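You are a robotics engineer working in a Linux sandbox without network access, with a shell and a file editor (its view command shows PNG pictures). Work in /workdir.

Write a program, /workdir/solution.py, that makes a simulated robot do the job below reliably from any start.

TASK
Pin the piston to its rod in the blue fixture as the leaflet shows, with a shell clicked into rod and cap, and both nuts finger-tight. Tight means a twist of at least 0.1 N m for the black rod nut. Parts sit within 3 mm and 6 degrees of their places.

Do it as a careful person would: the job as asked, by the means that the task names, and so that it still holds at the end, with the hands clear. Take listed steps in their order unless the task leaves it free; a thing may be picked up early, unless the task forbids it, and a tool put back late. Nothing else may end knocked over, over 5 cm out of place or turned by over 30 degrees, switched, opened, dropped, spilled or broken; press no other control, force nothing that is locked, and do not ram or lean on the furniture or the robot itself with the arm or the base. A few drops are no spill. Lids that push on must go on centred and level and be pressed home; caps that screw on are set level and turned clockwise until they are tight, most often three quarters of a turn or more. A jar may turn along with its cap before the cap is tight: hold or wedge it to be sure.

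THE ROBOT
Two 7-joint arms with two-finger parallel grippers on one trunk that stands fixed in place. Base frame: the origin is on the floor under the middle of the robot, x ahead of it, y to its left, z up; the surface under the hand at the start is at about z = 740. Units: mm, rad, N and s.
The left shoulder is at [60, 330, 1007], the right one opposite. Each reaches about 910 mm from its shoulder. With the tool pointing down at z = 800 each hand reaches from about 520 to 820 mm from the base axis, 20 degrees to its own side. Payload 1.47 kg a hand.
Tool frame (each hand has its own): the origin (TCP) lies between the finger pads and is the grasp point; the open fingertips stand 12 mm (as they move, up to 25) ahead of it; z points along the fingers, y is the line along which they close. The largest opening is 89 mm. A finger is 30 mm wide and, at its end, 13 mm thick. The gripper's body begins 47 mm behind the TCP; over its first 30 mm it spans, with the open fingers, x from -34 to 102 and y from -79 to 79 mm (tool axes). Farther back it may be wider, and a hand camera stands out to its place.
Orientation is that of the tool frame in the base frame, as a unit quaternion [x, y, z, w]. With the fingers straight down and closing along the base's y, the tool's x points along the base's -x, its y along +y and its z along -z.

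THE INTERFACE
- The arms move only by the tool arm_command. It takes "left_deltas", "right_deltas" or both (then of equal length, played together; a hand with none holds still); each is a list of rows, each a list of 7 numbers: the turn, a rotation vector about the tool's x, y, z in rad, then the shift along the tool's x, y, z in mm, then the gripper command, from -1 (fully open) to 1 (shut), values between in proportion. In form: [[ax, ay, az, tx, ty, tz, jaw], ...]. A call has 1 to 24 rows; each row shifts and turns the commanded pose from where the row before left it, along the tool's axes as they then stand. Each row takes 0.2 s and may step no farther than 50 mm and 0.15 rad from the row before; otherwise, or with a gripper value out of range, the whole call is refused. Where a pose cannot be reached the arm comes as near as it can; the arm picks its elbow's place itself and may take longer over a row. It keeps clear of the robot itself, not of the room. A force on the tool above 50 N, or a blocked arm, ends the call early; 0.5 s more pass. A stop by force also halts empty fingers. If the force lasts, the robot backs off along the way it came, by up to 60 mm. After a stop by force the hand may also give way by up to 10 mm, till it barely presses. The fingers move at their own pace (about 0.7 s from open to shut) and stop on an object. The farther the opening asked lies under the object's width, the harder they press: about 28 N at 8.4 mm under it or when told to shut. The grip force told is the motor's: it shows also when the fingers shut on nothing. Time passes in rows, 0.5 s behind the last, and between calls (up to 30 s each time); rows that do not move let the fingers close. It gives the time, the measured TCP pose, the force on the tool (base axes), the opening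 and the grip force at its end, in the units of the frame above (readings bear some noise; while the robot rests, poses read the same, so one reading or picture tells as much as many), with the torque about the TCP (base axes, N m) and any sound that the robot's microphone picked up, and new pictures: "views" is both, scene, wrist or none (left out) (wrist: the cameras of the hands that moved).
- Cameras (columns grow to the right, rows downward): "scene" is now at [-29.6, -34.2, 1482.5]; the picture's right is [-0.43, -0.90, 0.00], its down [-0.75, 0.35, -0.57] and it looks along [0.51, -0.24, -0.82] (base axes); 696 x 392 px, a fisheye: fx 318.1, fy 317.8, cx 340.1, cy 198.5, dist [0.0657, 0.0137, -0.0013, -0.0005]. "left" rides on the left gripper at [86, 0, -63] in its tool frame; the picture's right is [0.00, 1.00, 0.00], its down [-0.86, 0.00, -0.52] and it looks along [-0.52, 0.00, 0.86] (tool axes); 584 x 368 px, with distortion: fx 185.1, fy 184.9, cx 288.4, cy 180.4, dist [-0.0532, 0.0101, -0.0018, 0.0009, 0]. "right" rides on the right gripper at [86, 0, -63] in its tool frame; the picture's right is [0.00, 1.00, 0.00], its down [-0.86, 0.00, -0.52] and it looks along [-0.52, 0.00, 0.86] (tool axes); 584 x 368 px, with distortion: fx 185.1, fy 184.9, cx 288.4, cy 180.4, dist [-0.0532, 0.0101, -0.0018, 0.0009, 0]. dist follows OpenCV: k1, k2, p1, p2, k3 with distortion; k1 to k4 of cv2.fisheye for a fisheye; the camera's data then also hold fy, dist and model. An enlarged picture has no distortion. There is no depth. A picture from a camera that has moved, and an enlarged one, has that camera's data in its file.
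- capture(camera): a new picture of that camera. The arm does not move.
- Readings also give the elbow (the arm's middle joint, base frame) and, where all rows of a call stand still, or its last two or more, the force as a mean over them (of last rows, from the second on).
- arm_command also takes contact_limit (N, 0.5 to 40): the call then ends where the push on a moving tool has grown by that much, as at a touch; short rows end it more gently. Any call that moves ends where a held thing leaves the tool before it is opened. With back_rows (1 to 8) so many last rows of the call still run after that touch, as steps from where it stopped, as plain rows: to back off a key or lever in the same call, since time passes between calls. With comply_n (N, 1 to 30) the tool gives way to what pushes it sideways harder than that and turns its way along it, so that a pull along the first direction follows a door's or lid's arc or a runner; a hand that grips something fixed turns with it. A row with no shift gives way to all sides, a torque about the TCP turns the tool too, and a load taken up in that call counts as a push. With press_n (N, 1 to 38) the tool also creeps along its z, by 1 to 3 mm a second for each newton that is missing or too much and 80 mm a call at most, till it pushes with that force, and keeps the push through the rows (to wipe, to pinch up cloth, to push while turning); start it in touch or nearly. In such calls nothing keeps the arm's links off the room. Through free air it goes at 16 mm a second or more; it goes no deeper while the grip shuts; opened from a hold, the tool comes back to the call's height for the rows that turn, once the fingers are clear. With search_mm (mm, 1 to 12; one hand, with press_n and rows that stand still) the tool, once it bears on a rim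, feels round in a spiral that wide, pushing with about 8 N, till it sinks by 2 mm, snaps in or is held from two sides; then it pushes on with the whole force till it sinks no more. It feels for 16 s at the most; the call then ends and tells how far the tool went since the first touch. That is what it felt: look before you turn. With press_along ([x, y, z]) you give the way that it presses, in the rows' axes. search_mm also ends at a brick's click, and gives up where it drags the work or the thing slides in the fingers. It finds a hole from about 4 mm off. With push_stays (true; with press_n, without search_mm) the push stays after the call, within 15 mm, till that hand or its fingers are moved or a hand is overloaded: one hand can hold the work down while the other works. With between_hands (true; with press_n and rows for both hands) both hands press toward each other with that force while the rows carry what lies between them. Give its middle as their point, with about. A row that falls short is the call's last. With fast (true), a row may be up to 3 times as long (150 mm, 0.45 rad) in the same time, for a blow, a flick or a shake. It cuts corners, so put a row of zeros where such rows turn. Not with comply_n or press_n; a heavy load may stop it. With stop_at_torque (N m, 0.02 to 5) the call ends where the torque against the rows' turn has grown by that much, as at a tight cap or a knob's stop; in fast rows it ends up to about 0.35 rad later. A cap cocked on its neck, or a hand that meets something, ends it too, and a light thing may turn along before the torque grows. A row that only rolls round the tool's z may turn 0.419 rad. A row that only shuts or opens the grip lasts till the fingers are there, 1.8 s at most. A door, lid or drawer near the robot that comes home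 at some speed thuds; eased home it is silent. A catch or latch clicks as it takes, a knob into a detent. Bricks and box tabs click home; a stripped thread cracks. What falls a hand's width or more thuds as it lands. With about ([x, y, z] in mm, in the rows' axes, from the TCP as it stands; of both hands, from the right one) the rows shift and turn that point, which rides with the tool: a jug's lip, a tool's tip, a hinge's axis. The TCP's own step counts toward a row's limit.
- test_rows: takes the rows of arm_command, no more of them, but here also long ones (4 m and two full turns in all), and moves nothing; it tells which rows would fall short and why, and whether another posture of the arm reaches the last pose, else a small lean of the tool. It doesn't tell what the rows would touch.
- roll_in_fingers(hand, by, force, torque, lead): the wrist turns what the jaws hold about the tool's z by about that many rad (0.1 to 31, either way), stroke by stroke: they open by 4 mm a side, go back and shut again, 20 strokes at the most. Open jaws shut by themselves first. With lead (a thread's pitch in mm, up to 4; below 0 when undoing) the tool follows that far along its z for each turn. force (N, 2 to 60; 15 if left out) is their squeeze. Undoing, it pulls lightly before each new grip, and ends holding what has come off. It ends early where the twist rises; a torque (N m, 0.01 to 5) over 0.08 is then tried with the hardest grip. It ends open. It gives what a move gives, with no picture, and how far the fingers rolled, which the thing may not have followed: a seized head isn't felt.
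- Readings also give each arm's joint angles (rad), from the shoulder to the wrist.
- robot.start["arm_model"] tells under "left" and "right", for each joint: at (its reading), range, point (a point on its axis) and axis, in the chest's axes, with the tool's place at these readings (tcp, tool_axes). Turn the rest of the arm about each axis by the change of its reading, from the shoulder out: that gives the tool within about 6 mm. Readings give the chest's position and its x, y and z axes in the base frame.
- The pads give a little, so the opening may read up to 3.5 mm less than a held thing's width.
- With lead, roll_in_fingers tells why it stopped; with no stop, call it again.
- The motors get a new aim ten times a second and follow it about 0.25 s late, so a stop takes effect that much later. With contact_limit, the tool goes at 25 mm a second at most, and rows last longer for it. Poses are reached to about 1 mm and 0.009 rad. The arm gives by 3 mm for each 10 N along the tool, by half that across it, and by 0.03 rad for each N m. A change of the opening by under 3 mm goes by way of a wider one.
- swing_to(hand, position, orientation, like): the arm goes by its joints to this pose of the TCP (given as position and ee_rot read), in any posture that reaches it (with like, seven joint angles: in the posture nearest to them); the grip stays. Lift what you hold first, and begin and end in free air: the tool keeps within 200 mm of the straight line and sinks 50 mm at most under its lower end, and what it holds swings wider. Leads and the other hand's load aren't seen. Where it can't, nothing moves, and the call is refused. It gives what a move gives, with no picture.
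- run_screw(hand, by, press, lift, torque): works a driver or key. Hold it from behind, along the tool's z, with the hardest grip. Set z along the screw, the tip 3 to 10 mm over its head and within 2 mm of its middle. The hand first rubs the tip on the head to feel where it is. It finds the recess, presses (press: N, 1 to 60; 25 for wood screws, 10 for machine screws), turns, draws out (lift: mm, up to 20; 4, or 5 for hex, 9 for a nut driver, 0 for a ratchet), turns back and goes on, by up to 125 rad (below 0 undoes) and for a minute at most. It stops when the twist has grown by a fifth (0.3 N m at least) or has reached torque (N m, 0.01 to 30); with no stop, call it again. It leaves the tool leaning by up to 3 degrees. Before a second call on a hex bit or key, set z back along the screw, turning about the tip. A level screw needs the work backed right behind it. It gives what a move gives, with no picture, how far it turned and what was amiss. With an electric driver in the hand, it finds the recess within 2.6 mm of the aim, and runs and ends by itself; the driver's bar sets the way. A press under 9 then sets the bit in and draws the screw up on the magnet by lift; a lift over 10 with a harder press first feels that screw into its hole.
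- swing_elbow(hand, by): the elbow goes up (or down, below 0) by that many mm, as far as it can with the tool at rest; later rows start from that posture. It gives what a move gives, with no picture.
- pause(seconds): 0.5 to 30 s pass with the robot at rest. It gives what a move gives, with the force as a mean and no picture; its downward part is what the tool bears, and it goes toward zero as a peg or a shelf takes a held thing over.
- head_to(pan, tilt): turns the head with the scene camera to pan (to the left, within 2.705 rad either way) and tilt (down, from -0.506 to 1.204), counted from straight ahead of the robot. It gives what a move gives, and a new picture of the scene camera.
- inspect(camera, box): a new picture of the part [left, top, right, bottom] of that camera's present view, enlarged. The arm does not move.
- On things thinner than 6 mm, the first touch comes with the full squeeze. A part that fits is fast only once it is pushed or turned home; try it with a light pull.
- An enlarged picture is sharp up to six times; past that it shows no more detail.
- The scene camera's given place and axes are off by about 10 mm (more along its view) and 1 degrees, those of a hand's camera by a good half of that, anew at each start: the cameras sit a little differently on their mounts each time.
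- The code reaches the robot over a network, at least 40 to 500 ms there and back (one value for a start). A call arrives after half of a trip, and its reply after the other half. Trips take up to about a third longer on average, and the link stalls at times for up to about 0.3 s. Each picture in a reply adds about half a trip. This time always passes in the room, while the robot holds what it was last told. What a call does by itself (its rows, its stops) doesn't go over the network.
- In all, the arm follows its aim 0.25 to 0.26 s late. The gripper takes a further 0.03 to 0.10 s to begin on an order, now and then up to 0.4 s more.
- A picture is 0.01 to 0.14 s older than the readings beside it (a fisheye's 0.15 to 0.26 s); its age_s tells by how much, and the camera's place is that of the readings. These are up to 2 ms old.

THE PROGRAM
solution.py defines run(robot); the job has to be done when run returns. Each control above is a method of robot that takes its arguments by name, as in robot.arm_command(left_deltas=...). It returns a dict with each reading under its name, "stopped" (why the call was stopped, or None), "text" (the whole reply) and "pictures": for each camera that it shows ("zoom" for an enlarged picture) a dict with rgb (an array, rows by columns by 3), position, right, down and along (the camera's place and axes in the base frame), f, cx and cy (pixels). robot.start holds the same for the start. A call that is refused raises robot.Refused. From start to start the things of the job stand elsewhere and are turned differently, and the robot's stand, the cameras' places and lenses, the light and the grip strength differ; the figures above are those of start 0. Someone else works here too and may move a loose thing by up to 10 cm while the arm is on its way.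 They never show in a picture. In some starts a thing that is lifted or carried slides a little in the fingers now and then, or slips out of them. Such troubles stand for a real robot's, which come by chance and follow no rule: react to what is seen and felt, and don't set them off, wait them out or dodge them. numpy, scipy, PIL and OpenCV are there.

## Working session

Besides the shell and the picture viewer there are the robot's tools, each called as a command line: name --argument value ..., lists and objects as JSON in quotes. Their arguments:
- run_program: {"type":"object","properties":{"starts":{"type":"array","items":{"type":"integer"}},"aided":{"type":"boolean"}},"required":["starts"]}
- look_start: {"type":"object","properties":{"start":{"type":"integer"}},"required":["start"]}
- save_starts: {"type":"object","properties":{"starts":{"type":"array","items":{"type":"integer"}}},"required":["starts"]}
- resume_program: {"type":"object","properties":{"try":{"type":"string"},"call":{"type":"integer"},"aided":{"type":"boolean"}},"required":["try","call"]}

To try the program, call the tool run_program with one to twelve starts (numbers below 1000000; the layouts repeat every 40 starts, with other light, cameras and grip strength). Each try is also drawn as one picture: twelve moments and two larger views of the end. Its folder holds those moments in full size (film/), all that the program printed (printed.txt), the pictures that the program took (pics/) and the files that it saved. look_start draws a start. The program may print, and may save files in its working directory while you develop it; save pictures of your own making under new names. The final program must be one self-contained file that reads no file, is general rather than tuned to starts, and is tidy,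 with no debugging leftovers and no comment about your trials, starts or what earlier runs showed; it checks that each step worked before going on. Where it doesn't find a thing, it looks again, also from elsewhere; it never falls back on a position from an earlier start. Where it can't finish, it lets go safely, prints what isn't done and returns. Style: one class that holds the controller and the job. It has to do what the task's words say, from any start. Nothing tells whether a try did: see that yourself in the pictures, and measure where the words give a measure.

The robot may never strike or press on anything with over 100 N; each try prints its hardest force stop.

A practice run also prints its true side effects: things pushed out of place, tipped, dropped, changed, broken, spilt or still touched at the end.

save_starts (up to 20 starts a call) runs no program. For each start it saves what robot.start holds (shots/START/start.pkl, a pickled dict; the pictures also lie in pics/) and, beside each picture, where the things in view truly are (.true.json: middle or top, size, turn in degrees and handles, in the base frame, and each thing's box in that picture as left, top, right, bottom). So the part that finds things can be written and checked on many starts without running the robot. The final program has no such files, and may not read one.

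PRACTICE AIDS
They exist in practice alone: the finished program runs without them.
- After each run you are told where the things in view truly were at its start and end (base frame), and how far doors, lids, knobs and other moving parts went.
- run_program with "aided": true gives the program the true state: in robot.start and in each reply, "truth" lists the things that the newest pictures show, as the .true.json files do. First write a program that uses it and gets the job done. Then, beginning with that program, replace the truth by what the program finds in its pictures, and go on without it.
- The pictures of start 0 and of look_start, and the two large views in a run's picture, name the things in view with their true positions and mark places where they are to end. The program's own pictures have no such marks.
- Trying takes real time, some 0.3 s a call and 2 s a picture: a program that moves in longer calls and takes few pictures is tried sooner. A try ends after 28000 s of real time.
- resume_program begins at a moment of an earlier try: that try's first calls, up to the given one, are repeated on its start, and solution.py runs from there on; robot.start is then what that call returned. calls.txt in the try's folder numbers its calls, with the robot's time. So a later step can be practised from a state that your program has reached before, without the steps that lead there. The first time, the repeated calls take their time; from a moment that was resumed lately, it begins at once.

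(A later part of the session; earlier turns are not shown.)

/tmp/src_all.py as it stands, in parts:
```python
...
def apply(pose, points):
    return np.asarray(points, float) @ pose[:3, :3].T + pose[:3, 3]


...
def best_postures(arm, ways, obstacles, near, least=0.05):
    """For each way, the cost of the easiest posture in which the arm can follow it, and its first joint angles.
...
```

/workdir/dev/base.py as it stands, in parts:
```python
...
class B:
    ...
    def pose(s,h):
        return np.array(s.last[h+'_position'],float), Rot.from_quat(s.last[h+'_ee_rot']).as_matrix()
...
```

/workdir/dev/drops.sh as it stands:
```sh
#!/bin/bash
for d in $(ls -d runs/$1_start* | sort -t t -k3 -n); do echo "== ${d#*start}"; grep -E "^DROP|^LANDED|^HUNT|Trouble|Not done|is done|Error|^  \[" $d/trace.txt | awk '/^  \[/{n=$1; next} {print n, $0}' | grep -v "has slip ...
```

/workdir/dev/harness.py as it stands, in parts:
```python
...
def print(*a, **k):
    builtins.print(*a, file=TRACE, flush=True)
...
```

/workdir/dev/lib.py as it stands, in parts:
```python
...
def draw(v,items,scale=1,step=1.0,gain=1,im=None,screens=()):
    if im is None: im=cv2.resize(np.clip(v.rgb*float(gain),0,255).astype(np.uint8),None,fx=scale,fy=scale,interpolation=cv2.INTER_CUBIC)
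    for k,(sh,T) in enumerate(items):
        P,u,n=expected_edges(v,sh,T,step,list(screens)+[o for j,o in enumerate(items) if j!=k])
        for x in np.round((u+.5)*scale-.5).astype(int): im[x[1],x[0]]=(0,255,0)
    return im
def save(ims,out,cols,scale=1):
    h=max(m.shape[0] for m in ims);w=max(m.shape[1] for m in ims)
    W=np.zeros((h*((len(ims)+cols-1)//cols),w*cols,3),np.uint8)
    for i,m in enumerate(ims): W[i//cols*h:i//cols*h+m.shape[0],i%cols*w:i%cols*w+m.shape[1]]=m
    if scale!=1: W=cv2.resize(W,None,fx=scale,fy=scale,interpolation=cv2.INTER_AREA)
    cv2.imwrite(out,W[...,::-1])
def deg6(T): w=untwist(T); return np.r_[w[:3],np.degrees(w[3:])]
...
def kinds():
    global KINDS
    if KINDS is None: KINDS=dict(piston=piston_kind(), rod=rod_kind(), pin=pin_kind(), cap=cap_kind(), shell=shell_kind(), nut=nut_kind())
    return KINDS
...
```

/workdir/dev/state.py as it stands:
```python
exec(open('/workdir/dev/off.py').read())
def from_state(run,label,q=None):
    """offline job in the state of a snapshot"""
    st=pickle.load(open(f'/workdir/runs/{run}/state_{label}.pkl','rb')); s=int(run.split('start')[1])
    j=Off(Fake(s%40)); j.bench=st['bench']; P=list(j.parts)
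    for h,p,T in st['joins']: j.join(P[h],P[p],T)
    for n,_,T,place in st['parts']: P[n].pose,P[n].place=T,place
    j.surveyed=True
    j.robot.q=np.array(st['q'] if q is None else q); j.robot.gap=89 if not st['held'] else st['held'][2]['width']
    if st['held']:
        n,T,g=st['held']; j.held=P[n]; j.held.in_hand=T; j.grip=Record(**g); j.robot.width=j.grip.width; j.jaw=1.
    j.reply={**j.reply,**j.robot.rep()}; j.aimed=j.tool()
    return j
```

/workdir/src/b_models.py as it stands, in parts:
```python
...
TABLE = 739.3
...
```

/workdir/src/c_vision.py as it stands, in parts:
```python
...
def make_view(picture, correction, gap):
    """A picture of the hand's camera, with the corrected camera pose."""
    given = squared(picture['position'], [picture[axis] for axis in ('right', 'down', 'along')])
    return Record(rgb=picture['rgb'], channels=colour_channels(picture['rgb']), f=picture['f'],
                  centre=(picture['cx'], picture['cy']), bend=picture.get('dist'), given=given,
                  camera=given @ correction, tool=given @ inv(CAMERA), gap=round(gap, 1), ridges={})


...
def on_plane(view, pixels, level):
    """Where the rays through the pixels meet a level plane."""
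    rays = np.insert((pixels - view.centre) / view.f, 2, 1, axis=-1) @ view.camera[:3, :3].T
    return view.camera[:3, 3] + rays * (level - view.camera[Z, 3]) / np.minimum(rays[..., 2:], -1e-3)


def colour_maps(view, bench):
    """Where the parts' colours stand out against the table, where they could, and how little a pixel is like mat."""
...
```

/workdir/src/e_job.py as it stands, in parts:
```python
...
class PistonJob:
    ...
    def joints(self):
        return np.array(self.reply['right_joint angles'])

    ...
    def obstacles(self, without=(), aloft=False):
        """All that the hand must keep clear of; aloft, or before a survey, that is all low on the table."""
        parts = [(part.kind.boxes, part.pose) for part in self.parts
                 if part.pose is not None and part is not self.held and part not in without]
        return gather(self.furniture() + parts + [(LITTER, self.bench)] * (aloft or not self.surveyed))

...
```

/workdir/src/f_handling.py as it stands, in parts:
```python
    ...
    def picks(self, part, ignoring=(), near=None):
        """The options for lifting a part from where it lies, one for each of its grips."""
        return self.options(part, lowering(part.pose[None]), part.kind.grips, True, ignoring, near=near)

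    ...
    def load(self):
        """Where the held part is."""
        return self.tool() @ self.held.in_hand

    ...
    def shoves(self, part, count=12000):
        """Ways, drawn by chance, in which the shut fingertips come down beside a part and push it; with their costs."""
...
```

run_program --starts '[30,7,8,9,15,23,26,28,29,31,34,37]' --aided true

```text
start 30: the program ran to its end; ended at 2128 s after 1340 calls; force stops 0; side effects: none; picture: runs/035_start30/film.png
truly, at the start (base frame, mm): piston middle [368.0, -567.0, 765.0], turned -17.0 degrees; connecting rod middle [488.0, -251.0, 750.0], turned -63.0 degrees; piston pin middle [460.0, -522.0, 767.0], turned -90.0 degrees; rod cap middle [419.0, -408.0, 754.0], turned 64.0 degrees; bearing shell middle [330.0, -256.0, 750.0], turned -98.0 degrees; bearing shell middle [360.0, -439.0, 750.0], turned -120.0 degrees; black rod nut middle [349.0, -181.0, 745.0], turned 65.0 degrees; black rod nut middle [685.0, -338.0, 745.0], turned 77.0 degrees; air line plug middle [350.0, -122.0, 746.0], turned 90.0 degrees; air line plug middle [390.0, -122.0, 746.0], turned 90.0 degrees; air line plug middle [430.0, -122.0, 746.0], turned 90.0 degrees; air line plug middle [470.0, -122.0, 746.0], turned 90.0 degrees
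truly, at the end (base frame, mm): piston middle [600.0, -422.0, 769.0], turned 89.0 degrees; connecting rod middle [600.0, -423.0, 847.0], turned -91.0 degrees; piston pin middle [601.0, -422.0, 772.0], turned -91.0 degrees; rod cap middle [599.0, -422.0, 908.0], turned -91.0 degrees; bearing shell middle [600.0, -423.0, 883.0], turned -90.0 degrees; bearing shell middle [599.0, -422.0, 904.0], turned 89.0 degrees; black rod nut middle [600.0, -391.0, 926.0], turned 21.0 degrees; black rod nut middle [599.0, -455.0, 926.0], turned -38.0 degrees; valve bridge middle [465.0, 380.0, 748.0], turned -86.0 degrees; valve bridge middle [465.0, 430.0, 748.0], turned -94.0 degrees; black valve spring middle [435.0, 512.0, 761.0], turned 60.0 degrees; black valve spring middle [435.0, 569.0, 761.0], turned 10.0 degrees; piston and rod leaflet middle [825.0, -402.0, 953.0], turned -90.0 degrees; black valve spring middle [435.0, 626.0, 761.0], turned -40.0 degrees; rocker shaft middle [615.0, 360.0, 753.0], turned -90.0 degrees; air line plug middle [470.0, -122.0, 746.0], turned 90.0 degrees

start 7: the program ran to its end; ended at 1413 s after 844 calls; force stops 0; side effects: none; picture: runs/035_start7/film.png
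truly, at the start (base frame, mm): piston middle [412.0, -385.0, 765.0], turned 167.0 degrees; connecting rod middle [624.0, -89.0, 750.0], turned -69.0 degrees; piston pin middle [510.0, -372.0, 767.0], turned -90.0 degrees; rod cap middle [514.0, -240.0, 754.0], turned 127.0 degrees; bearing shell middle [433.0, -32.0, 750.0], turned -92.0 degrees; bearing shell middle [429.0, -207.0, 750.0], turned -114.0 degrees; black rod nut middle [447.0, -130.0, 745.0], turned 94.0 degrees; black rod nut middle [565.0, -343.0, 745.0], turned -159.0 degrees; air line plug middle [400.0, 28.0, 746.0], turned 90.0 degrees; air line plug middle [440.0, 28.0, 746.0], turned 90.0 degrees; air line plug middle [480.0, 28.0, 746.0], turned 90.0 degrees
truly, at the end (base frame, mm): piston middle [650.0, -271.0, 769.0], turned -90.0 degrees; connecting rod middle [650.0, -271.0, 847.0], turned -91.0 degrees; piston pin middle [651.0, -271.0, 772.0], turned 89.0 degrees; rod cap middle [651.0, -270.0, 908.0], turned -91.0 degrees; bearing shell middle [651.0, -270.0, 904.0], turned 89.0 degrees; bearing shell middle [650.0, -271.0, 883.0], turned -90.0 degrees; black rod nut middle [651.0, -239.0, 926.0], turned 65.0 degrees; black rod nut middle [650.0, -303.0, 926.0], turned -172.0 degrees; piston and rod leaflet middle [877.0, -256.0, 953.0], turned -90.0 degrees; valve bridge middle [515.0, 530.0, 748.0], turned -86.0 degrees; valve bridge middle [515.0, 580.0, 748.0], turned -94.0 degrees; air line plug middle [520.0, 28.0, 746.0], turned 90.0 degrees; air line plug middle [480.0, 28.0, 746.0], turned 90.0 degrees; air line plug middle [560.0, 28.0, 746.0], turned 90.0 degrees; air line plug middle [440.0, 28.0, 746.0], turned 90.0 degrees

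start 8: the program ran to its end; ended at 1469 s after 732 calls; force stops 0; side effects: none; picture: runs/035_start8/film.png
truly, at the start (base frame, mm): piston middle [469.0, -302.0, 765.0], turned -167.0 degrees; connecting rod middle [615.0, -126.0, 750.0], turned -70.0 degrees; piston pin middle [460.0, -422.0, 767.0], turned -90.0 degrees; rod cap middle [513.0, -227.0, 754.0], turned 3.0 degrees; bearing shell middle [358.0, -118.0, 750.0], turned -119.0 degrees; bearing shell middle [386.0, -229.0, 750.0], turned -90.0 degrees; black rod nut middle [475.0, -491.0, 745.0], turned -99.0 degrees; black rod nut middle [451.0, -124.0, 745.0], turned 23.0 degrees; air line plug middle [470.0, -22.0, 746.0], turned 90.0 degrees; air line plug middle [430.0, -22.0, 746.0], turned 90.0 degrees; air line plug middle [510.0, -22.0, 746.0], turned 90.0 degrees; air line plug middle [390.0, -22.0, 746.0], turned 90.0 degrees; air line plug middle [350.0, -22.0, 746.0], turned 90.0 degrees; air line chart middle [827.0, 147.0, 953.0], turned -90.0 degrees
truly, at the end (base frame, mm): piston middle [600.0, -322.0, 769.0], turned -90.0 degrees; connecting rod middle [600.0, -322.0, 847.0], turned -91.0 degrees; piston pin middle [601.0, -322.0, 771.0], turned 89.0 degrees; rod cap middle [599.0, -322.0, 908.0], turned -91.0 degrees; bearing shell middle [599.0, -322.0, 904.0], turned 88.0 degrees; bearing shell middle [600.0, -322.0, 883.0], turned -91.0 degrees; black rod nut middle [599.0, -354.0, 926.0], turned -111.0 degrees; black rod nut middle [600.0, -290.0, 926.0], turned 7.0 degrees; valve bridge middle [465.0, 480.0, 748.0], turned -86.0 degrees; valve bridge middle [465.0, 530.0, 748.0], turned -94.0 degrees; piston and rod leaflet middle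 [833.0, -316.0, 953.0], turned -90.0 degrees; black valve spring middle [435.0, 612.0, 761.0], turned 60.0 degrees; rocker shaft middle [615.0, 460.0, 753.0], turned -90.0 degrees; air line plug middle [470.0, -22.0, 746.0], turned 90.0 degrees; air line plug middle [430.0, -22.0, 746.0], turned 90.0 degrees; air line plug middle [510.0, -22.0, 746.0], turned 90.0 degrees

start 9: the program ran to its end; ended at 1288 s after 766 calls; force stops 0; side effects: none; picture: runs/035_start9/film.png
truly, at the start (base frame, mm): piston middle [528.0, -307.0, 765.0], turned 115.0 degrees; connecting rod middle [680.0, -186.0, 750.0], turned -83.0 degrees; piston pin middle [510.0, -421.0, 767.0], turned -90.0 degrees; rod cap middle [418.0, -428.0, 754.0], turned 121.0 degrees; bearing shell middle [435.0, -95.0, 750.0], turned -83.0 degrees; bearing shell middle [407.0, -231.0, 750.0], turned -95.0 degrees; black rod nut middle [496.0, -115.0, 745.0], turned -52.0 degrees; black rod nut middle [604.0, -83.0, 745.0], turned -164.0 degrees; air line plug middle [400.0, -22.0, 746.0], turned 90.0 degrees; air line plug middle [440.0, -22.0, 746.0], turned 90.0 degrees; air line plug middle [480.0, -22.0, 746.0], turned 90.0 degrees; air line plug middle [520.0, -22.0, 746.0], turned 90.0 degrees; air line plug middle [560.0, -22.0, 746.0], turned 90.0 degrees
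truly, at the end (base frame, mm): piston middle [650.0, -321.0, 769.0], turned 89.0 degrees; connecting rod middle [650.0, -321.0, 847.0], turned 89.0 degrees; piston pin middle [651.0, -321.0, 772.0], turned 89.0 degrees; rod cap middle [651.0, -321.0, 908.0], turned 89.0 degrees; bearing shell middle [651.0, -321.0, 904.0], turned -91.0 degrees; bearing shell middle [650.0, -321.0, 883.0], turned -91.0 degrees; black rod nut middle [651.0, -289.0, 926.0], turned -111.0 degrees; black rod nut middle [650.0, -353.0, 926.0], turned -173.0 degrees; valve bridge middle [515.0, 480.0, 748.0], turned -86.0 degrees; piston and rod leaflet middle [871.0, -310.0, 953.0], turned -91.0 degrees; valve bridge middle [515.0, 530.0, 748.0], turned -94.0 degrees; black valve spring middle [485.0, 612.0, 761.0], turned 60.0 degrees; air line plug middle [520.0, -22.0, 746.0], turned 90.0 degrees; air line plug middle [480.0, -22.0, 746.0], turned 90.0 degrees; air line plug middle [560.0, -22.0, 746.0], turned 90.0 degrees; air line plug middle [440.0, -22.0, 746.0], turned 90.0 degrees

start 15: the program ran to its end; ended at 1717 s after 954 calls; force stops 0; side effects: none; picture: runs/035_start15/film.png
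truly, at the start (base frame, mm): piston middle [511.0, -373.0, 765.0], turned 116.0 degrees; connecting rod middle [599.0, -224.0, 750.0], turned -119.0 degrees; piston pin middle [510.0, -472.0, 767.0], turned -90.0 degrees; rod cap middle [431.0, -501.0, 754.0], turned -58.0 degrees; bearing shell middle [468.0, -194.0, 750.0], turned -87.0 degrees; bearing shell middle [411.0, -321.0, 750.0], turned -114.0 degrees; black rod nut middle [405.0, -267.0, 745.0], turned -7.0 degrees; black rod nut middle [591.0, -537.0, 745.0], turned 8.0 degrees; air line plug middle [400.0, -72.0, 746.0], turned 90.0 degrees; air line plug middle [440.0, -72.0, 746.0], turned 90.0 degrees; air line plug middle [480.0, -72.0, 746.0], turned 90.0 degrees
truly, at the end (base frame, mm): piston middle [650.0, -372.0, 769.0], turned 89.0 degrees; connecting rod middle [650.0, -373.0, 847.0], turned -91.0 degrees; piston pin middle [651.0, -373.0, 772.0], turned -91.0 degrees; rod cap middle [650.0, -373.0, 908.0], turned -91.0 degrees; bearing shell middle [650.0, -373.0, 883.0], turned -89.0 degrees; bearing shell middle [650.0, -373.0, 904.0], turned -91.0 degrees; black rod nut middle [650.0, -341.0, 926.0], turned 127.0 degrees; black rod nut middle [649.0, -405.0, 926.0], turned 8.0 degrees; valve bridge middle [515.0, 430.0, 748.0], turned -86.0 degrees; valve bridge middle [515.0, 480.0, 748.0], turned -94.0 degrees; piston and rod leaflet middle [876.0, -353.0, 953.0], turned -89.0 degrees; black valve spring middle [485.0, 562.0, 761.0], turned 60.0 degrees; black valve spring middle [485.0, 619.0, 761.0], turned 10.0 degrees; air line plug middle [520.0, -72.0, 746.0], turned 90.0 degrees; air line plug middle [480.0, -72.0, 746.0], turned 90.0 degrees; air line plug middle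 [560.0, -72.0, 746.0], turned 90.0 degrees

start 23: the program ran to its end; ended at 1502 s after 746 calls; force stops 0; side effects: none; picture: runs/035_start23/film.png
truly, at the start (base frame, mm): piston middle [445.0, -485.0, 765.0], turned -92.0 degrees; connecting rod middle [648.0, -169.0, 750.0], turned -88.0 degrees; piston pin middle [510.0, -422.0, 767.0], turned -90.0 degrees; rod cap middle [498.0, -221.0, 754.0], turned 111.0 degrees; bearing shell middle [397.0, -92.0, 750.0], turned -96.0 degrees; bearing shell middle [445.0, -273.0, 750.0], turned -85.0 degrees; black rod nut middle [413.0, -152.0, 745.0], turned -150.0 degrees; black rod nut middle [386.0, -417.0, 745.0], turned -157.0 degrees; air line plug middle [400.0, -22.0, 746.0], turned 90.0 degrees; air line plug middle [440.0, -22.0, 746.0], turned 90.0 degrees; air line plug middle [480.0, -22.0, 746.0], turned 90.0 degrees; air line plug middle [520.0, -22.0, 746.0], turned 90.0 degrees; air line plug middle [560.0, -22.0, 746.0], turned 90.0 degrees
truly, at the end (base frame, mm): piston middle [650.0, -321.0, 769.0], turned -90.0 degrees; connecting rod middle [650.0, -320.0, 847.0], turned 89.0 degrees; piston pin middle [651.0, -321.0, 771.0], turned -91.0 degrees; rod cap middle [650.0, -320.0, 908.0], turned 89.0 degrees; bearing shell middle [650.0, -320.0, 904.0], turned -91.0 degrees; bearing shell middle [650.0, -320.0, 883.0], turned -91.0 degrees; black rod nut middle [651.0, -288.0, 926.0], turned -170.0 degrees; black rod nut middle [650.0, -352.0, 926.0], turned -167.0 degrees; valve bridge middle [515.0, 480.0, 748.0], turned -86.0 degrees; piston and rod leaflet middle [877.0, -306.0, 953.0], turned -90.0 degrees; valve bridge middle [515.0, 530.0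, 748.0], turned -94.0 degrees; black valve spring middle [485.0, 612.0, 761.0], turned 60.0 degrees; air line plug middle [520.0, -22.0, 746.0], turned 90.0 degrees; air line plug middle [560.0, -22.0, 746.0], turned 90.0 degrees; air line plug middle [480.0, -22.0, 746.0], turned 90.0 degrees; air line plug middle [440.0, -22.0, 746.0], turned 90.0 degrees

start 26: the program ran to its end; ended at 1807 s after 817 calls; force stops 0; side effects: none; picture: runs/035_start26/film.png
truly, at the start (base frame, mm): piston middle [487.0, -266.0, 765.0], turned 160.0 degrees; connecting rod middle [652.0, -72.0, 750.0], turned -76.0 degrees; piston pin middle [510.0, -372.0, 767.0], turned -90.0 degrees; rod cap middle [450.0, -52.0, 754.0], turned -84.0 degrees; bearing shell middle [492.0, -62.0, 750.0], turned -90.0 degrees; bearing shell middle [435.0, -163.0, 750.0], turned -120.0 degrees; black rod nut middle [521.0, -111.0, 745.0], turned 46.0 degrees; black rod nut middle [564.0, -401.0, 745.0], turned -115.0 degrees; air line plug middle [480.0, 28.0, 746.0], turned 90.0 degrees; air line plug middle [440.0, 28.0, 746.0], turned 90.0 degrees; air line plug middle [520.0, 28.0, 746.0], turned 90.0 degrees; air line plug middle [400.0, 28.0, 746.0], turned 90.0 degrees; air line plug middle [560.0, 28.0, 746.0], turned 90.0 degrees
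truly, at the end (base frame, mm): piston middle [650.0, -272.0, 769.0], turned -90.0 degrees; connecting rod middle [650.0, -273.0, 847.0], turned 89.0 degrees; piston pin middle [651.0, -272.0, 771.0], turned 89.0 degrees; rod cap middle [651.0, -272.0, 908.0], turned 89.0 degrees; bearing shell middle [651.0, -272.0, 904.0], turned 89.0 degrees; bearing shell middle [650.0, -273.0, 883.0], turned -91.0 degrees; black rod nut middle [650.0, -241.0, 926.0], turned -40.0 degrees; black rod nut middle [649.0, -305.0, 926.0], turned -129.0 degrees; piston and rod leaflet middle [877.0, -256.0, 953.0], turned -90.0 degrees; valve bridge middle [515.0, 530.0, 748.0], turned -86.0 degrees; valve bridge middle [515.0, 580.0, 748.0], turned -94.0 degrees; air line plug middle [520.0, 28.0, 746.0], turned 90.0 degrees; air line plug middle [480.0, 28.0, 746.0], turned 90.0 degrees; air line plug middle [560.0, 28.0, 746.0], turned 90.0 degrees; air line plug middle [440.0, 28.0, 746.0], turned 90.0 degrees

start 28: the program ran to its end; ended at 2112 s after 1358 calls; force stops 0; side effects: none; picture: runs/035_start28/film.png
truly, at the start (base frame, mm): piston middle [539.0, -215.0, 765.0], turned 146.0 degrees; connecting rod middle [671.0, -83.0, 750.0], turned -107.0 degrees; piston pin middle [510.0, -372.0, 767.0], turned -90.0 degrees; rod cap middle [417.0, -333.0, 754.0], turned -16.0 degrees; bearing shell middle [538.0, -42.0, 750.0], turned -94.0 degrees; bearing shell middle [410.0, -153.0, 750.0], turned -116.0 degrees; black rod nut middle [539.0, -94.0, 745.0], turned 59.0 degrees; black rod nut middle [584.0, -439.0, 745.0], turned 100.0 degrees; air line plug middle [400.0, 28.0, 746.0], turned 90.0 degrees; air line plug middle [440.0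, 28.0, 746.0], turned 90.0 degrees; air line plug middle [480.0, 28.0, 746.0], turned 90.0 degrees; air line plug middle [520.0, 28.0, 746.0], turned 90.0 degrees; air line plug middle [560.0, 28.0, 746.0], turned 90.0 degrees
truly, at the end (base frame, mm): piston middle [650.0, -272.0, 769.0], turned 90.0 degrees; connecting rod middle [650.0, -272.0, 847.0], turned -91.0 degrees; piston pin middle [650.0, -272.0, 771.0], turned -90.0 degrees; rod cap middle [651.0, -272.0, 908.0], turned -91.0 degrees; bearing shell middle [651.0, -272.0, 904.0], turned 89.0 degrees; bearing shell middle [650.0, -272.0, 883.0], turned -91.0 degrees; black rod nut middle [650.0, -240.0, 926.0], turned 8.0 degrees; black rod nut middle [649.0, -304.0, 926.0], turned 129.0 degrees; piston and rod leaflet middle [875.0, -259.0, 953.0], turned -90.0 degrees; valve bridge middle [515.0, 530.0, 748.0], turned -86.0 degrees; valve bridge middle [515.0, 580.0, 748.0], turned -94.0 degrees; air line plug middle [520.0, 28.0, 746.0], turned 90.0 degrees; air line plug middle [480.0, 28.0, 746.0], turned 90.0 degrees; air line plug middle [560.0, 28.0, 746.0], turned 90.0 degrees; air line plug middle [440.0, 28.0, 746.0], turned 90.0 degrees

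start 29: the program ran to its end; ended at 1037 s after 605 calls; force stops 0; side effects: none; picture: runs/035_start29/film.png
truly, at the start (base frame, mm): piston middle [521.0, -329.0, 765.0], turned -174.0 degrees; connecting rod middle [663.0, -202.0, 750.0], turned -110.0 degrees; piston pin middle [510.0, -422.0, 767.0], turned -90.0 degrees; rod cap middle [492.0, -144.0, 754.0], turned 30.0 degrees; bearing shell middle [412.0, -114.0, 750.0], turned -83.0 degrees; bearing shell middle [403.0, -199.0, 750.0], turned -77.0 degrees; black rod nut middle [466.0, -215.0, 745.0], turned -59.0 degrees; black rod nut middle [626.0, -462.0, 745.0], turned -65.0 degrees; air line plug middle [400.0, -22.0, 746.0], turned 90.0 degrees; air line plug middle [440.0, -22.0, 746.0], turned 90.0 degrees; air line plug middle [480.0, -22.0, 746.0], turned 90.0 degrees; air line plug middle [520.0, -22.0, 746.0], turned 90.0 degrees; air line plug middle [560.0, -22.0, 746.0], turned 90.0 degrees
truly, at the end (base frame, mm): piston middle [650.0, -322.0, 769.0], turned -90.0 degrees; connecting rod middle [650.0, -322.0, 847.0], turned -91.0 degrees; piston pin middle [651.0, -322.0, 771.0], turned 89.0 degrees; rod cap middle [650.0, -322.0, 908.0], turned -91.0 degrees; bearing shell middle [650.0, -322.0, 904.0], turned 89.0 degrees; bearing shell middle [650.0, -322.0, 883.0], turned -91.0 degrees; black rod nut middle [651.0, -290.0, 926.0], turned -111.0 degrees; black rod nut middle [649.0, -354.0, 926.0], turned -111.0 degrees; valve bridge middle [515.0, 480.0, 748.0], turned -86.0 degrees; piston and rod leaflet middle [875.0, -309.0, 953.0], turned -91.0 degrees; valve bridge middle [515.0, 530.0, 748.0], turned -94.0 degrees; black valve spring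 middle [485.0, 612.0, 761.0], turned 60.0 degrees; air line plug middle [520.0, -22.0, 746.0], turned 90.0 degrees; air line plug middle [480.0, -22.0, 746.0], turned 90.0 degrees; air line plug middle [560.0, -22.0, 746.0], turned 90.0 degrees; air line plug middle [440.0, -22.0, 746.0], turned 90.0 degrees

start 31: the program ran to its end; ended at 1106 s after 569 calls; force stops 0; side effects: none; picture: runs/035_start31/film.png
truly, at the start (base frame, mm): piston middle [483.0, -196.0, 765.0], turned -176.0 degrees; connecting rod middle [657.0, -209.0, 750.0], turned -91.0 degrees; piston pin middle [510.0, -422.0, 767.0], turned -90.0 degrees; rod cap middle [667.0, -108.0, 754.0], turned 156.0 degrees; bearing shell middle [524.0, -273.0, 750.0], turned -65.0 degrees; bearing shell middle [428.0, -119.0, 750.0], turned -120.0 degrees; black rod nut middle [567.0, -459.0, 745.0], turned -87.0 degrees; black rod nut middle [377.0, -129.0, 745.0], turned -65.0 degrees; air line plug middle [480.0, -22.0, 746.0], turned 90.0 degrees; air line plug middle [440.0, -22.0, 746.0], turned 90.0 degrees; air line plug middle [520.0, -22.0, 746.0], turned 90.0 degrees; air line plug middle [400.0, -22.0, 746.0], turned 90.0 degrees; air line plug middle [560.0, -22.0, 746.0], turned 90.0 degrees
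truly, at the end (base frame, mm): piston middle [650.0, -322.0, 769.0], turned -91.0 degrees; connecting rod middle [650.0, -323.0, 847.0], turned -91.0 degrees; piston pin middle [651.0, -323.0, 772.0], turned 89.0 degrees; rod cap middle [650.0, -323.0, 908.0], turned -91.0 degrees; bearing shell middle [650.0, -323.0, 883.0], turned -91.0 degrees; bearing shell middle [650.0, -323.0, 904.0], turned -91.0 degrees; black rod nut middle [649.0, -355.0, 926.0], turned -112.0 degrees; black rod nut middle [650.0, -291.0, 926.0], turned -112.0 degrees; valve bridge middle [515.0, 480.0, 748.0], turned -86.0 degrees; piston and rod leaflet middle [876.0, -291.0, 953.0], turned -89.0 degrees; valve bridge middle [515.0, 530.0, 748.0], turned -94.0 degrees; black valve spring middle [485.0, 612.0, 761.0], turned 60.0 degrees; air line plug middle [520.0, -22.0, 746.0], turned 90.0 degrees; air line plug middle [480.0, -22.0, 746.0], turned 90.0 degrees; air line plug middle [560.0, -22.0, 746.0], turned 90.0 degrees; air line plug middle [440.0, -22.0, 746.0], turned 90.0 degrees

start 34: the program ran to its end; ended at 1308 s after 792 calls; force stops 0; side effects: none; picture: runs/035_start34/film.png
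truly, at the start (base frame, mm): piston middle [414.0, -393.0, 765.0], turned 47.0 degrees; connecting rod middle [661.0, -244.0, 750.0], turned -72.0 degrees; piston pin middle [510.0, -471.0, 767.0], turned -90.0 degrees; rod cap middle [650.0, -145.0, 754.0], turned -11.0 degrees; bearing shell middle [417.0, -200.0, 750.0], turned -98.0 degrees; bearing shell middle [470.0, -226.0, 750.0], turned -81.0 degrees; black rod nut middle [507.0, -176.0, 745.0], turned 45.0 degrees; black rod nut middle [405.0, -296.0, 745.0], turned -73.0 degrees; air line plug middle [440.0, -72.0, 746.0], turned 90.0 degrees; air line plug middle [480.0, -72.0, 746.0], turned 90.0 degrees; air line plug middle [400.0, -72.0, 746.0], turned 90.0 degrees; air line plug middle [520.0, -72.0, 746.0], turned 90.0 degrees; air line plug middle [560.0, -72.0, 746.0], turned 90.0 degrees
truly, at the end (base frame, mm): piston middle [650.0, -372.0, 769.0], turned 90.0 degrees; connecting rod middle [650.0, -372.0, 847.0], turned -91.0 degrees; piston pin middle [651.0, -372.0, 771.0], turned -91.0 degrees; rod cap middle [651.0, -371.0, 908.0], turned -91.0 degrees; bearing shell middle [650.0, -372.0, 883.0], turned -91.0 degrees; bearing shell middle [651.0, -371.0, 904.0], turned -91.0 degrees; black rod nut middle [651.0, -340.0, 926.0], turned 9.0 degrees; black rod nut middle [650.0, -404.0, 926.0], turned -112.0 degrees; valve bridge middle [515.0, 430.0, 748.0], turned -86.0 degrees; valve bridge middle [515.0, 480.0, 748.0], turned -94.0 degrees; black valve spring middle [485.0, 562.0, 761.0], turned 60.0 degrees; piston and rod leaflet middle [882.0, -346.0, 953.0], turned -90.0 degrees; black valve spring middle [485.0, 619.0, 761.0], turned 10.0 degrees; air line plug middle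 [520.0, -72.0, 746.0], turned 90.0 degrees; air line plug middle [480.0, -72.0, 746.0], turned 90.0 degrees; air line plug middle [560.0, -72.0, 746.0], turned 90.0 degrees

start 37: the program ran to its end; ended at 1378 s after 963 calls; force stops 0; side effects: none; picture: runs/035_start37/film.png
truly, at the start (base frame, mm): piston middle [485.0, -283.0, 765.0], turned -103.0 degrees; connecting rod middle [645.0, -157.0, 750.0], turned -96.0 degrees; piston pin middle [510.0, -372.0, 767.0], turned -90.0 degrees; rod cap middle [497.0, -161.0, 754.0], turned 58.0 degrees; bearing shell middle [515.0, -44.0, 750.0], turned -85.0 degrees; bearing shell middle [410.0, -152.0, 750.0], turned -86.0 degrees; black rod nut middle [709.0, -80.0, 745.0], turned -3.0 degrees; black rod nut middle [692.0, -406.0, 745.0], turned -81.0 degrees; air line plug middle [400.0, 28.0, 746.0], turned 90.0 degrees; air line plug middle [440.0, 28.0, 746.0], turned 90.0 degrees; air line plug middle [480.0, 28.0, 746.0], turned 90.0 degrees; air line plug middle [520.0, 28.0, 746.0], turned 90.0 degrees; air line plug middle [560.0, 28.0, 746.0], turned 90.0 degrees
truly, at the end (base frame, mm): piston middle [650.0, -272.0, 769.0], turned -90.0 degrees; connecting rod middle [651.0, -271.0, 847.0], turned -90.0 degrees; piston pin middle [651.0, -271.0, 772.0], turned -90.0 degrees; rod cap middle [651.0, -272.0, 908.0], turned -90.0 degrees; bearing shell middle [651.0, -272.0, 904.0], turned 90.0 degrees; bearing shell middle [651.0, -271.0, 883.0], turned -90.0 degrees; black rod nut middle [709.0, -80.0, 745.0], turned -3.0 degrees; black rod nut middle [685.0, -350.0, 745.0], turned -2.0 degrees; piston and rod leaflet middle [877.0, -256.0, 953.0], turned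 -90.0 degrees; valve bridge middle [515.0, 530.0, 748.0], turned -86.0 degrees; valve bridge middle [515.0, 580.0, 748.0], turned -94.0 degrees; air line plug middle [520.0, 28.0, 746.0], turned 90.0 degrees; air line plug middle [480.0, 28.0, 746.0], turned 90.0 degrees; air line plug middle [560.0, 28.0, 746.0], turned 90.0 degrees; air line plug middle [440.0, 28.0, 746.0], turned 90.0 degrees
  return _methods._mean(a, axis=axis, dtype=dtype,
  ret = um.true_divide(
gave up lambda6
```

```bash
cd /workdir; bash dev/drops.sh 035 | grep -v "^\[[0-9]*\] \(DROP\|LANDED\)" | cut -c1-180; grep -l "leant" runs/035_*/trace.txt; bash dev/drops.sh 035 | grep -c DROP;  bash dev/drops.sh 035 | sed -n '/== 37/,$p' | cut -c1-150
```

```text
== 7
[148] piston is not where it was set.
[844] The job is done.
== 8
[214] HUNT rod (array([-169., 87., 24.]), array([-105., 55., -135.])) 10s
[732] The job is done.
== 9
[182] rod is not where it was set.
[766] The job is done.
== 15
[485] cap does not go in.
[605] HUNT nut (array([-258., 108., 7.]), array([32., 32., -6.])) 36s
[610] nut is not where it should be.
[641] HUNT nut (array([-257., 107., 9.]), array([31., 14., 58.])) 37s
[827] fingers missed the nut.
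[954] The job is done.
== 23
[179] rod is not where it was set.
[207] HUNT rod (array([-92., -40., 21.]), array([ 55., 79., -88.])) 10s
[308] a swing went astray (None).
[461] fingers missed the shell.
[746] The job is done.
== 26
[680] fingers missed the nut.
[817] The job is done.
== 28
[206] HUNT rod (array([-36., 62., 32.]), array([-32., 76., -63.])) 30s
[367] rod is not where it should be.
[416] fingers missed the rod.
[491] rod lies badly in the hand.
[606] pin is not where it was set.
[644] HUNT pin (array([-99., -11., 28.]), array([-73., -66., -73.])) 38s
[1174] nut is not where it was set.
[1202] fingers missed the nut.
[1241] nut does not go onto the right stud.
[1358] The job is done.
== 29
[310] fingers missed the shell.
[605] The job is done.
== 30
[164] HUNT piston (array([-116., 114., 35.]), array([ 4., 118., 117.])) 20s
[231] HUNT piston (array([-114., -9., 32.]), array([-82., 81., 70.])) 12s
[694] pin is not where it was set.
[890] pin is not where it was set.
[1340] The job is done.
== 31
[569] The job is done.
== 34
[160] HUNT piston (array([-115., -4., 32.]), array([-129., 18., 98.])) 10s
[388] pin is not where it was set.
[792] The job is done.
== 37
[396] pin is not where it was set.
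[506] fingers missed the shell.
x7 [868] nut cannot be gripped as it must be.
[963] NOT DONE
59
== 37
[180] DROP rod [-100 79 124 -22 62 24]
[195] LANDED rod [([-120, 67, 11], -56, 90)]
[218] DROP rod [-81 92 50 -26 87 26]
[233] LANDED rod [([-114, 54, 11], -57, 90)]
[373] DROP pin [-79 -0 42 0 -0 -0]
[393] LANDED pin [([-84, 3, 10], -85, 91)]
[396] pin is not where it was set.
[506] fingers missed the shell.
[535] DROP shell [ -1 0 211 0 0 -0]
[549] LANDED shell [([-135, 229, 11], -85, 0), ([-2, 1, 144], -91, 0)]
[683] DROP cap [ -86 6 173 -9 -160 -24 ]
[698] LANDED cap [([-100, -17, 11], -87, 90)]
[807] DROP nut [ 38 -135 50 -3 -3 -164]
[824] LANDED nut [([59, 192, 6], -3, 0), ([38, -135, 6], -91, 0)]
[845] DROP nut [ 35 -78 177 0 3 -119 ]
[868] LANDED nut [([59, 192, 6], -3, 0), ([34, -78, 6], -2, 0)]
x7 [868] nut cannot be gripped as it must be.
[963] NOT DONE
```

```bash
cd /workdir; cat > dev/v_4.py <<'E'
exec(open('/workdir/dev/h2.py').read().split("if __name__")[0])
ims=[]
for run in sys.argv[1:]:
    L=pickle.load(open(f'runs/{run}/log.pkl','rb')); files=sorted((f for f in glob.glob(f'runs/{run}/pics/*.png') if not f.split('/')[-1].startswith('000')),key=lambda f:int(f.split('/')[-1].split('_')[0]))
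    for k,l in enumerate(L):
        if l['tag']=='over' and (l['reading'][2,3]-TABLE)<260 and len(ims)<24:
            v=make_view(dict(l['pic'],rgb=cv2.imread(files[k])[...,::-1].copy()),l['correction'],l['gap'])
            m=colour_maps(v,l['bench']); nxt=L[min(k+1,len(L)-1)]
            items=[(kinds()[n].shape,T) for n,T,_,pl in nxt['parts'] if T is not None and n in ('nut','shell') and not pl]
            im=draw(v,items); im[...,2][m['black']]=120
            print(run,l['n'],apply(inv(l['bench']),on_plane(v,np.array(v.rgb.shape[1::-1])/2,TABLE)).round(),v.rgb.shape,np.median(v.channels,(0,1)))
            ims.append(cv2.resize(im,(260,200),interpolation=cv2.INTER_AREA))
save(ims,'/tmp/v.png',5)
E
python3 dev/v_4.py 035_start15 035_start28 035_start37 2>&1 | cut -c1-150; cat > dev/o_37.py <<'E'
exec(open('/workdir/dev/state.py').read())
j=from_state('035_start37','trouble868')
p=[p for p in j.parts if p.name=='nut' and p.pose[1,3]<j.bench[1,3]][0]; print(deg6(inv(j.bench)@p.pose))
print('picks',np.isfinite(j.picks(p).cost).sum())
ways,cost=j.shoves(p); print(len(cost),np.isfinite(cost).sum())
order=np.argsort(cost)[:min(300,np.isfinite(cost).sum())]
for least in (0.05,-0.1,-0.3,-0.6):
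    eff,_=best_postures(j.arm,ways[order],j.obstacles(without=[p]),j.joints(),least); print(least,np.isfinite(eff).sum())
E
python3 dev/o_37.py
```

```text
numpy/_core/fromnumeric.py:3860: RuntimeWarning: Mean o
  return _methods._mean(a, axis=axis, dtype=dtype,
numpy/_core/_methods.py:136: RuntimeWarning: invalid va
  ret = um.true_divide(
035_start15 69 [ -59. -165.   -0.] (372, 584, 3) [4.62 0.6  0.04]
035_start15 605 [-262.  109.   -0.] (372, 584, 3) [4.68 0.59 0.01]
035_start15 641 [-261.  109.   -0.] (372, 584, 3) [4.72 0.59 0.01]
035_start15 680 [-171.  114.   -0.] (372, 584, 3) [4.77 0.64 0.02]
035_start15 738 [-125.  162.   -0.] (372, 584, 3) [4.76 0.65 0.02]
035_start15 783 [-176.   94.   -0.] (372, 584, 3) [4.75 0.64 0.03]
035_start28 1192 [-115.  -55.    0.] (372, 584, 3) [4.72 0.63 0.02]
035_start28 1222 [-116.  -58.    0.] (372, 584, 3) [4.75 0.65 0.02]
035_start28 1266 [-174.   -5.    0.] (372, 584, 3) [4.74 0.67 0.02]
035_start37 89 [ 58. 192.   0.] (372, 584, 3) [4.62 0.68 0.09]
035_start37 882 [ 35. 301.   0.] (372, 584, 3) [ 4.93 -0.03  0.04]
035_start37 906 [ 36. 290.   0.] (372, 584, 3) [ 4.94 -0.03  0.04]
035_start37 942 [ 34. -76.   0.] (372, 584, 3) [4.58 0.67 0.1 ]
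[ 35.32 -78.28   0.04   0.     0.    24.33]
picks 0
1826 0Traceback (most recent call last):
  File "/workdir/dev/o_37.py", line 8, in <module>
    eff,_=best_postures(j.arm,ways[order],j.obstacles(without=[p]),j.joints(),least); print(least,np.isfinite(eff).sum())
          ~~~~~~~~~~~~~^^^^^^^^^^^^^^^^^^^^^^^^^^^^^^^^^^^^^^^^^^^^^^^^^^^^^^^^^^^^^
  File "/tmp/src_all_6571.py", line 960, in best_postures
    cost = np.where(reached, strain(arm, joints, obstacles, least), np.inf)
                             ~~~~~~^^^^^^^^^^^^^^^^^^^^^^^^^^^^^^^
  File "/tmp/src_all_6571.py", line 949, in strain
    margins = ease(arm, joints, obstacles)
  File "/tmp/src_all_6571.py", line 932, in ease
    room = (point_distance(links, obstacles).min(2) - (70, 72, 72, 72, 72, 62, 62, 57, 62, 57, 45)).min(1)
            ~~~~~~~~~~~~~~^^^^^^^^^^^^^^^^^^
  File "/tmp/src_all_6571.py", line 107, in point_distance
    beyond = np.maximum(abs(local) - boxes.half.ravel(), 0).reshape(*points.shape[:-1], -1, 3)
ValueError: cannot reshape array of size 0 into shape (0,11,newaxis,3)
```

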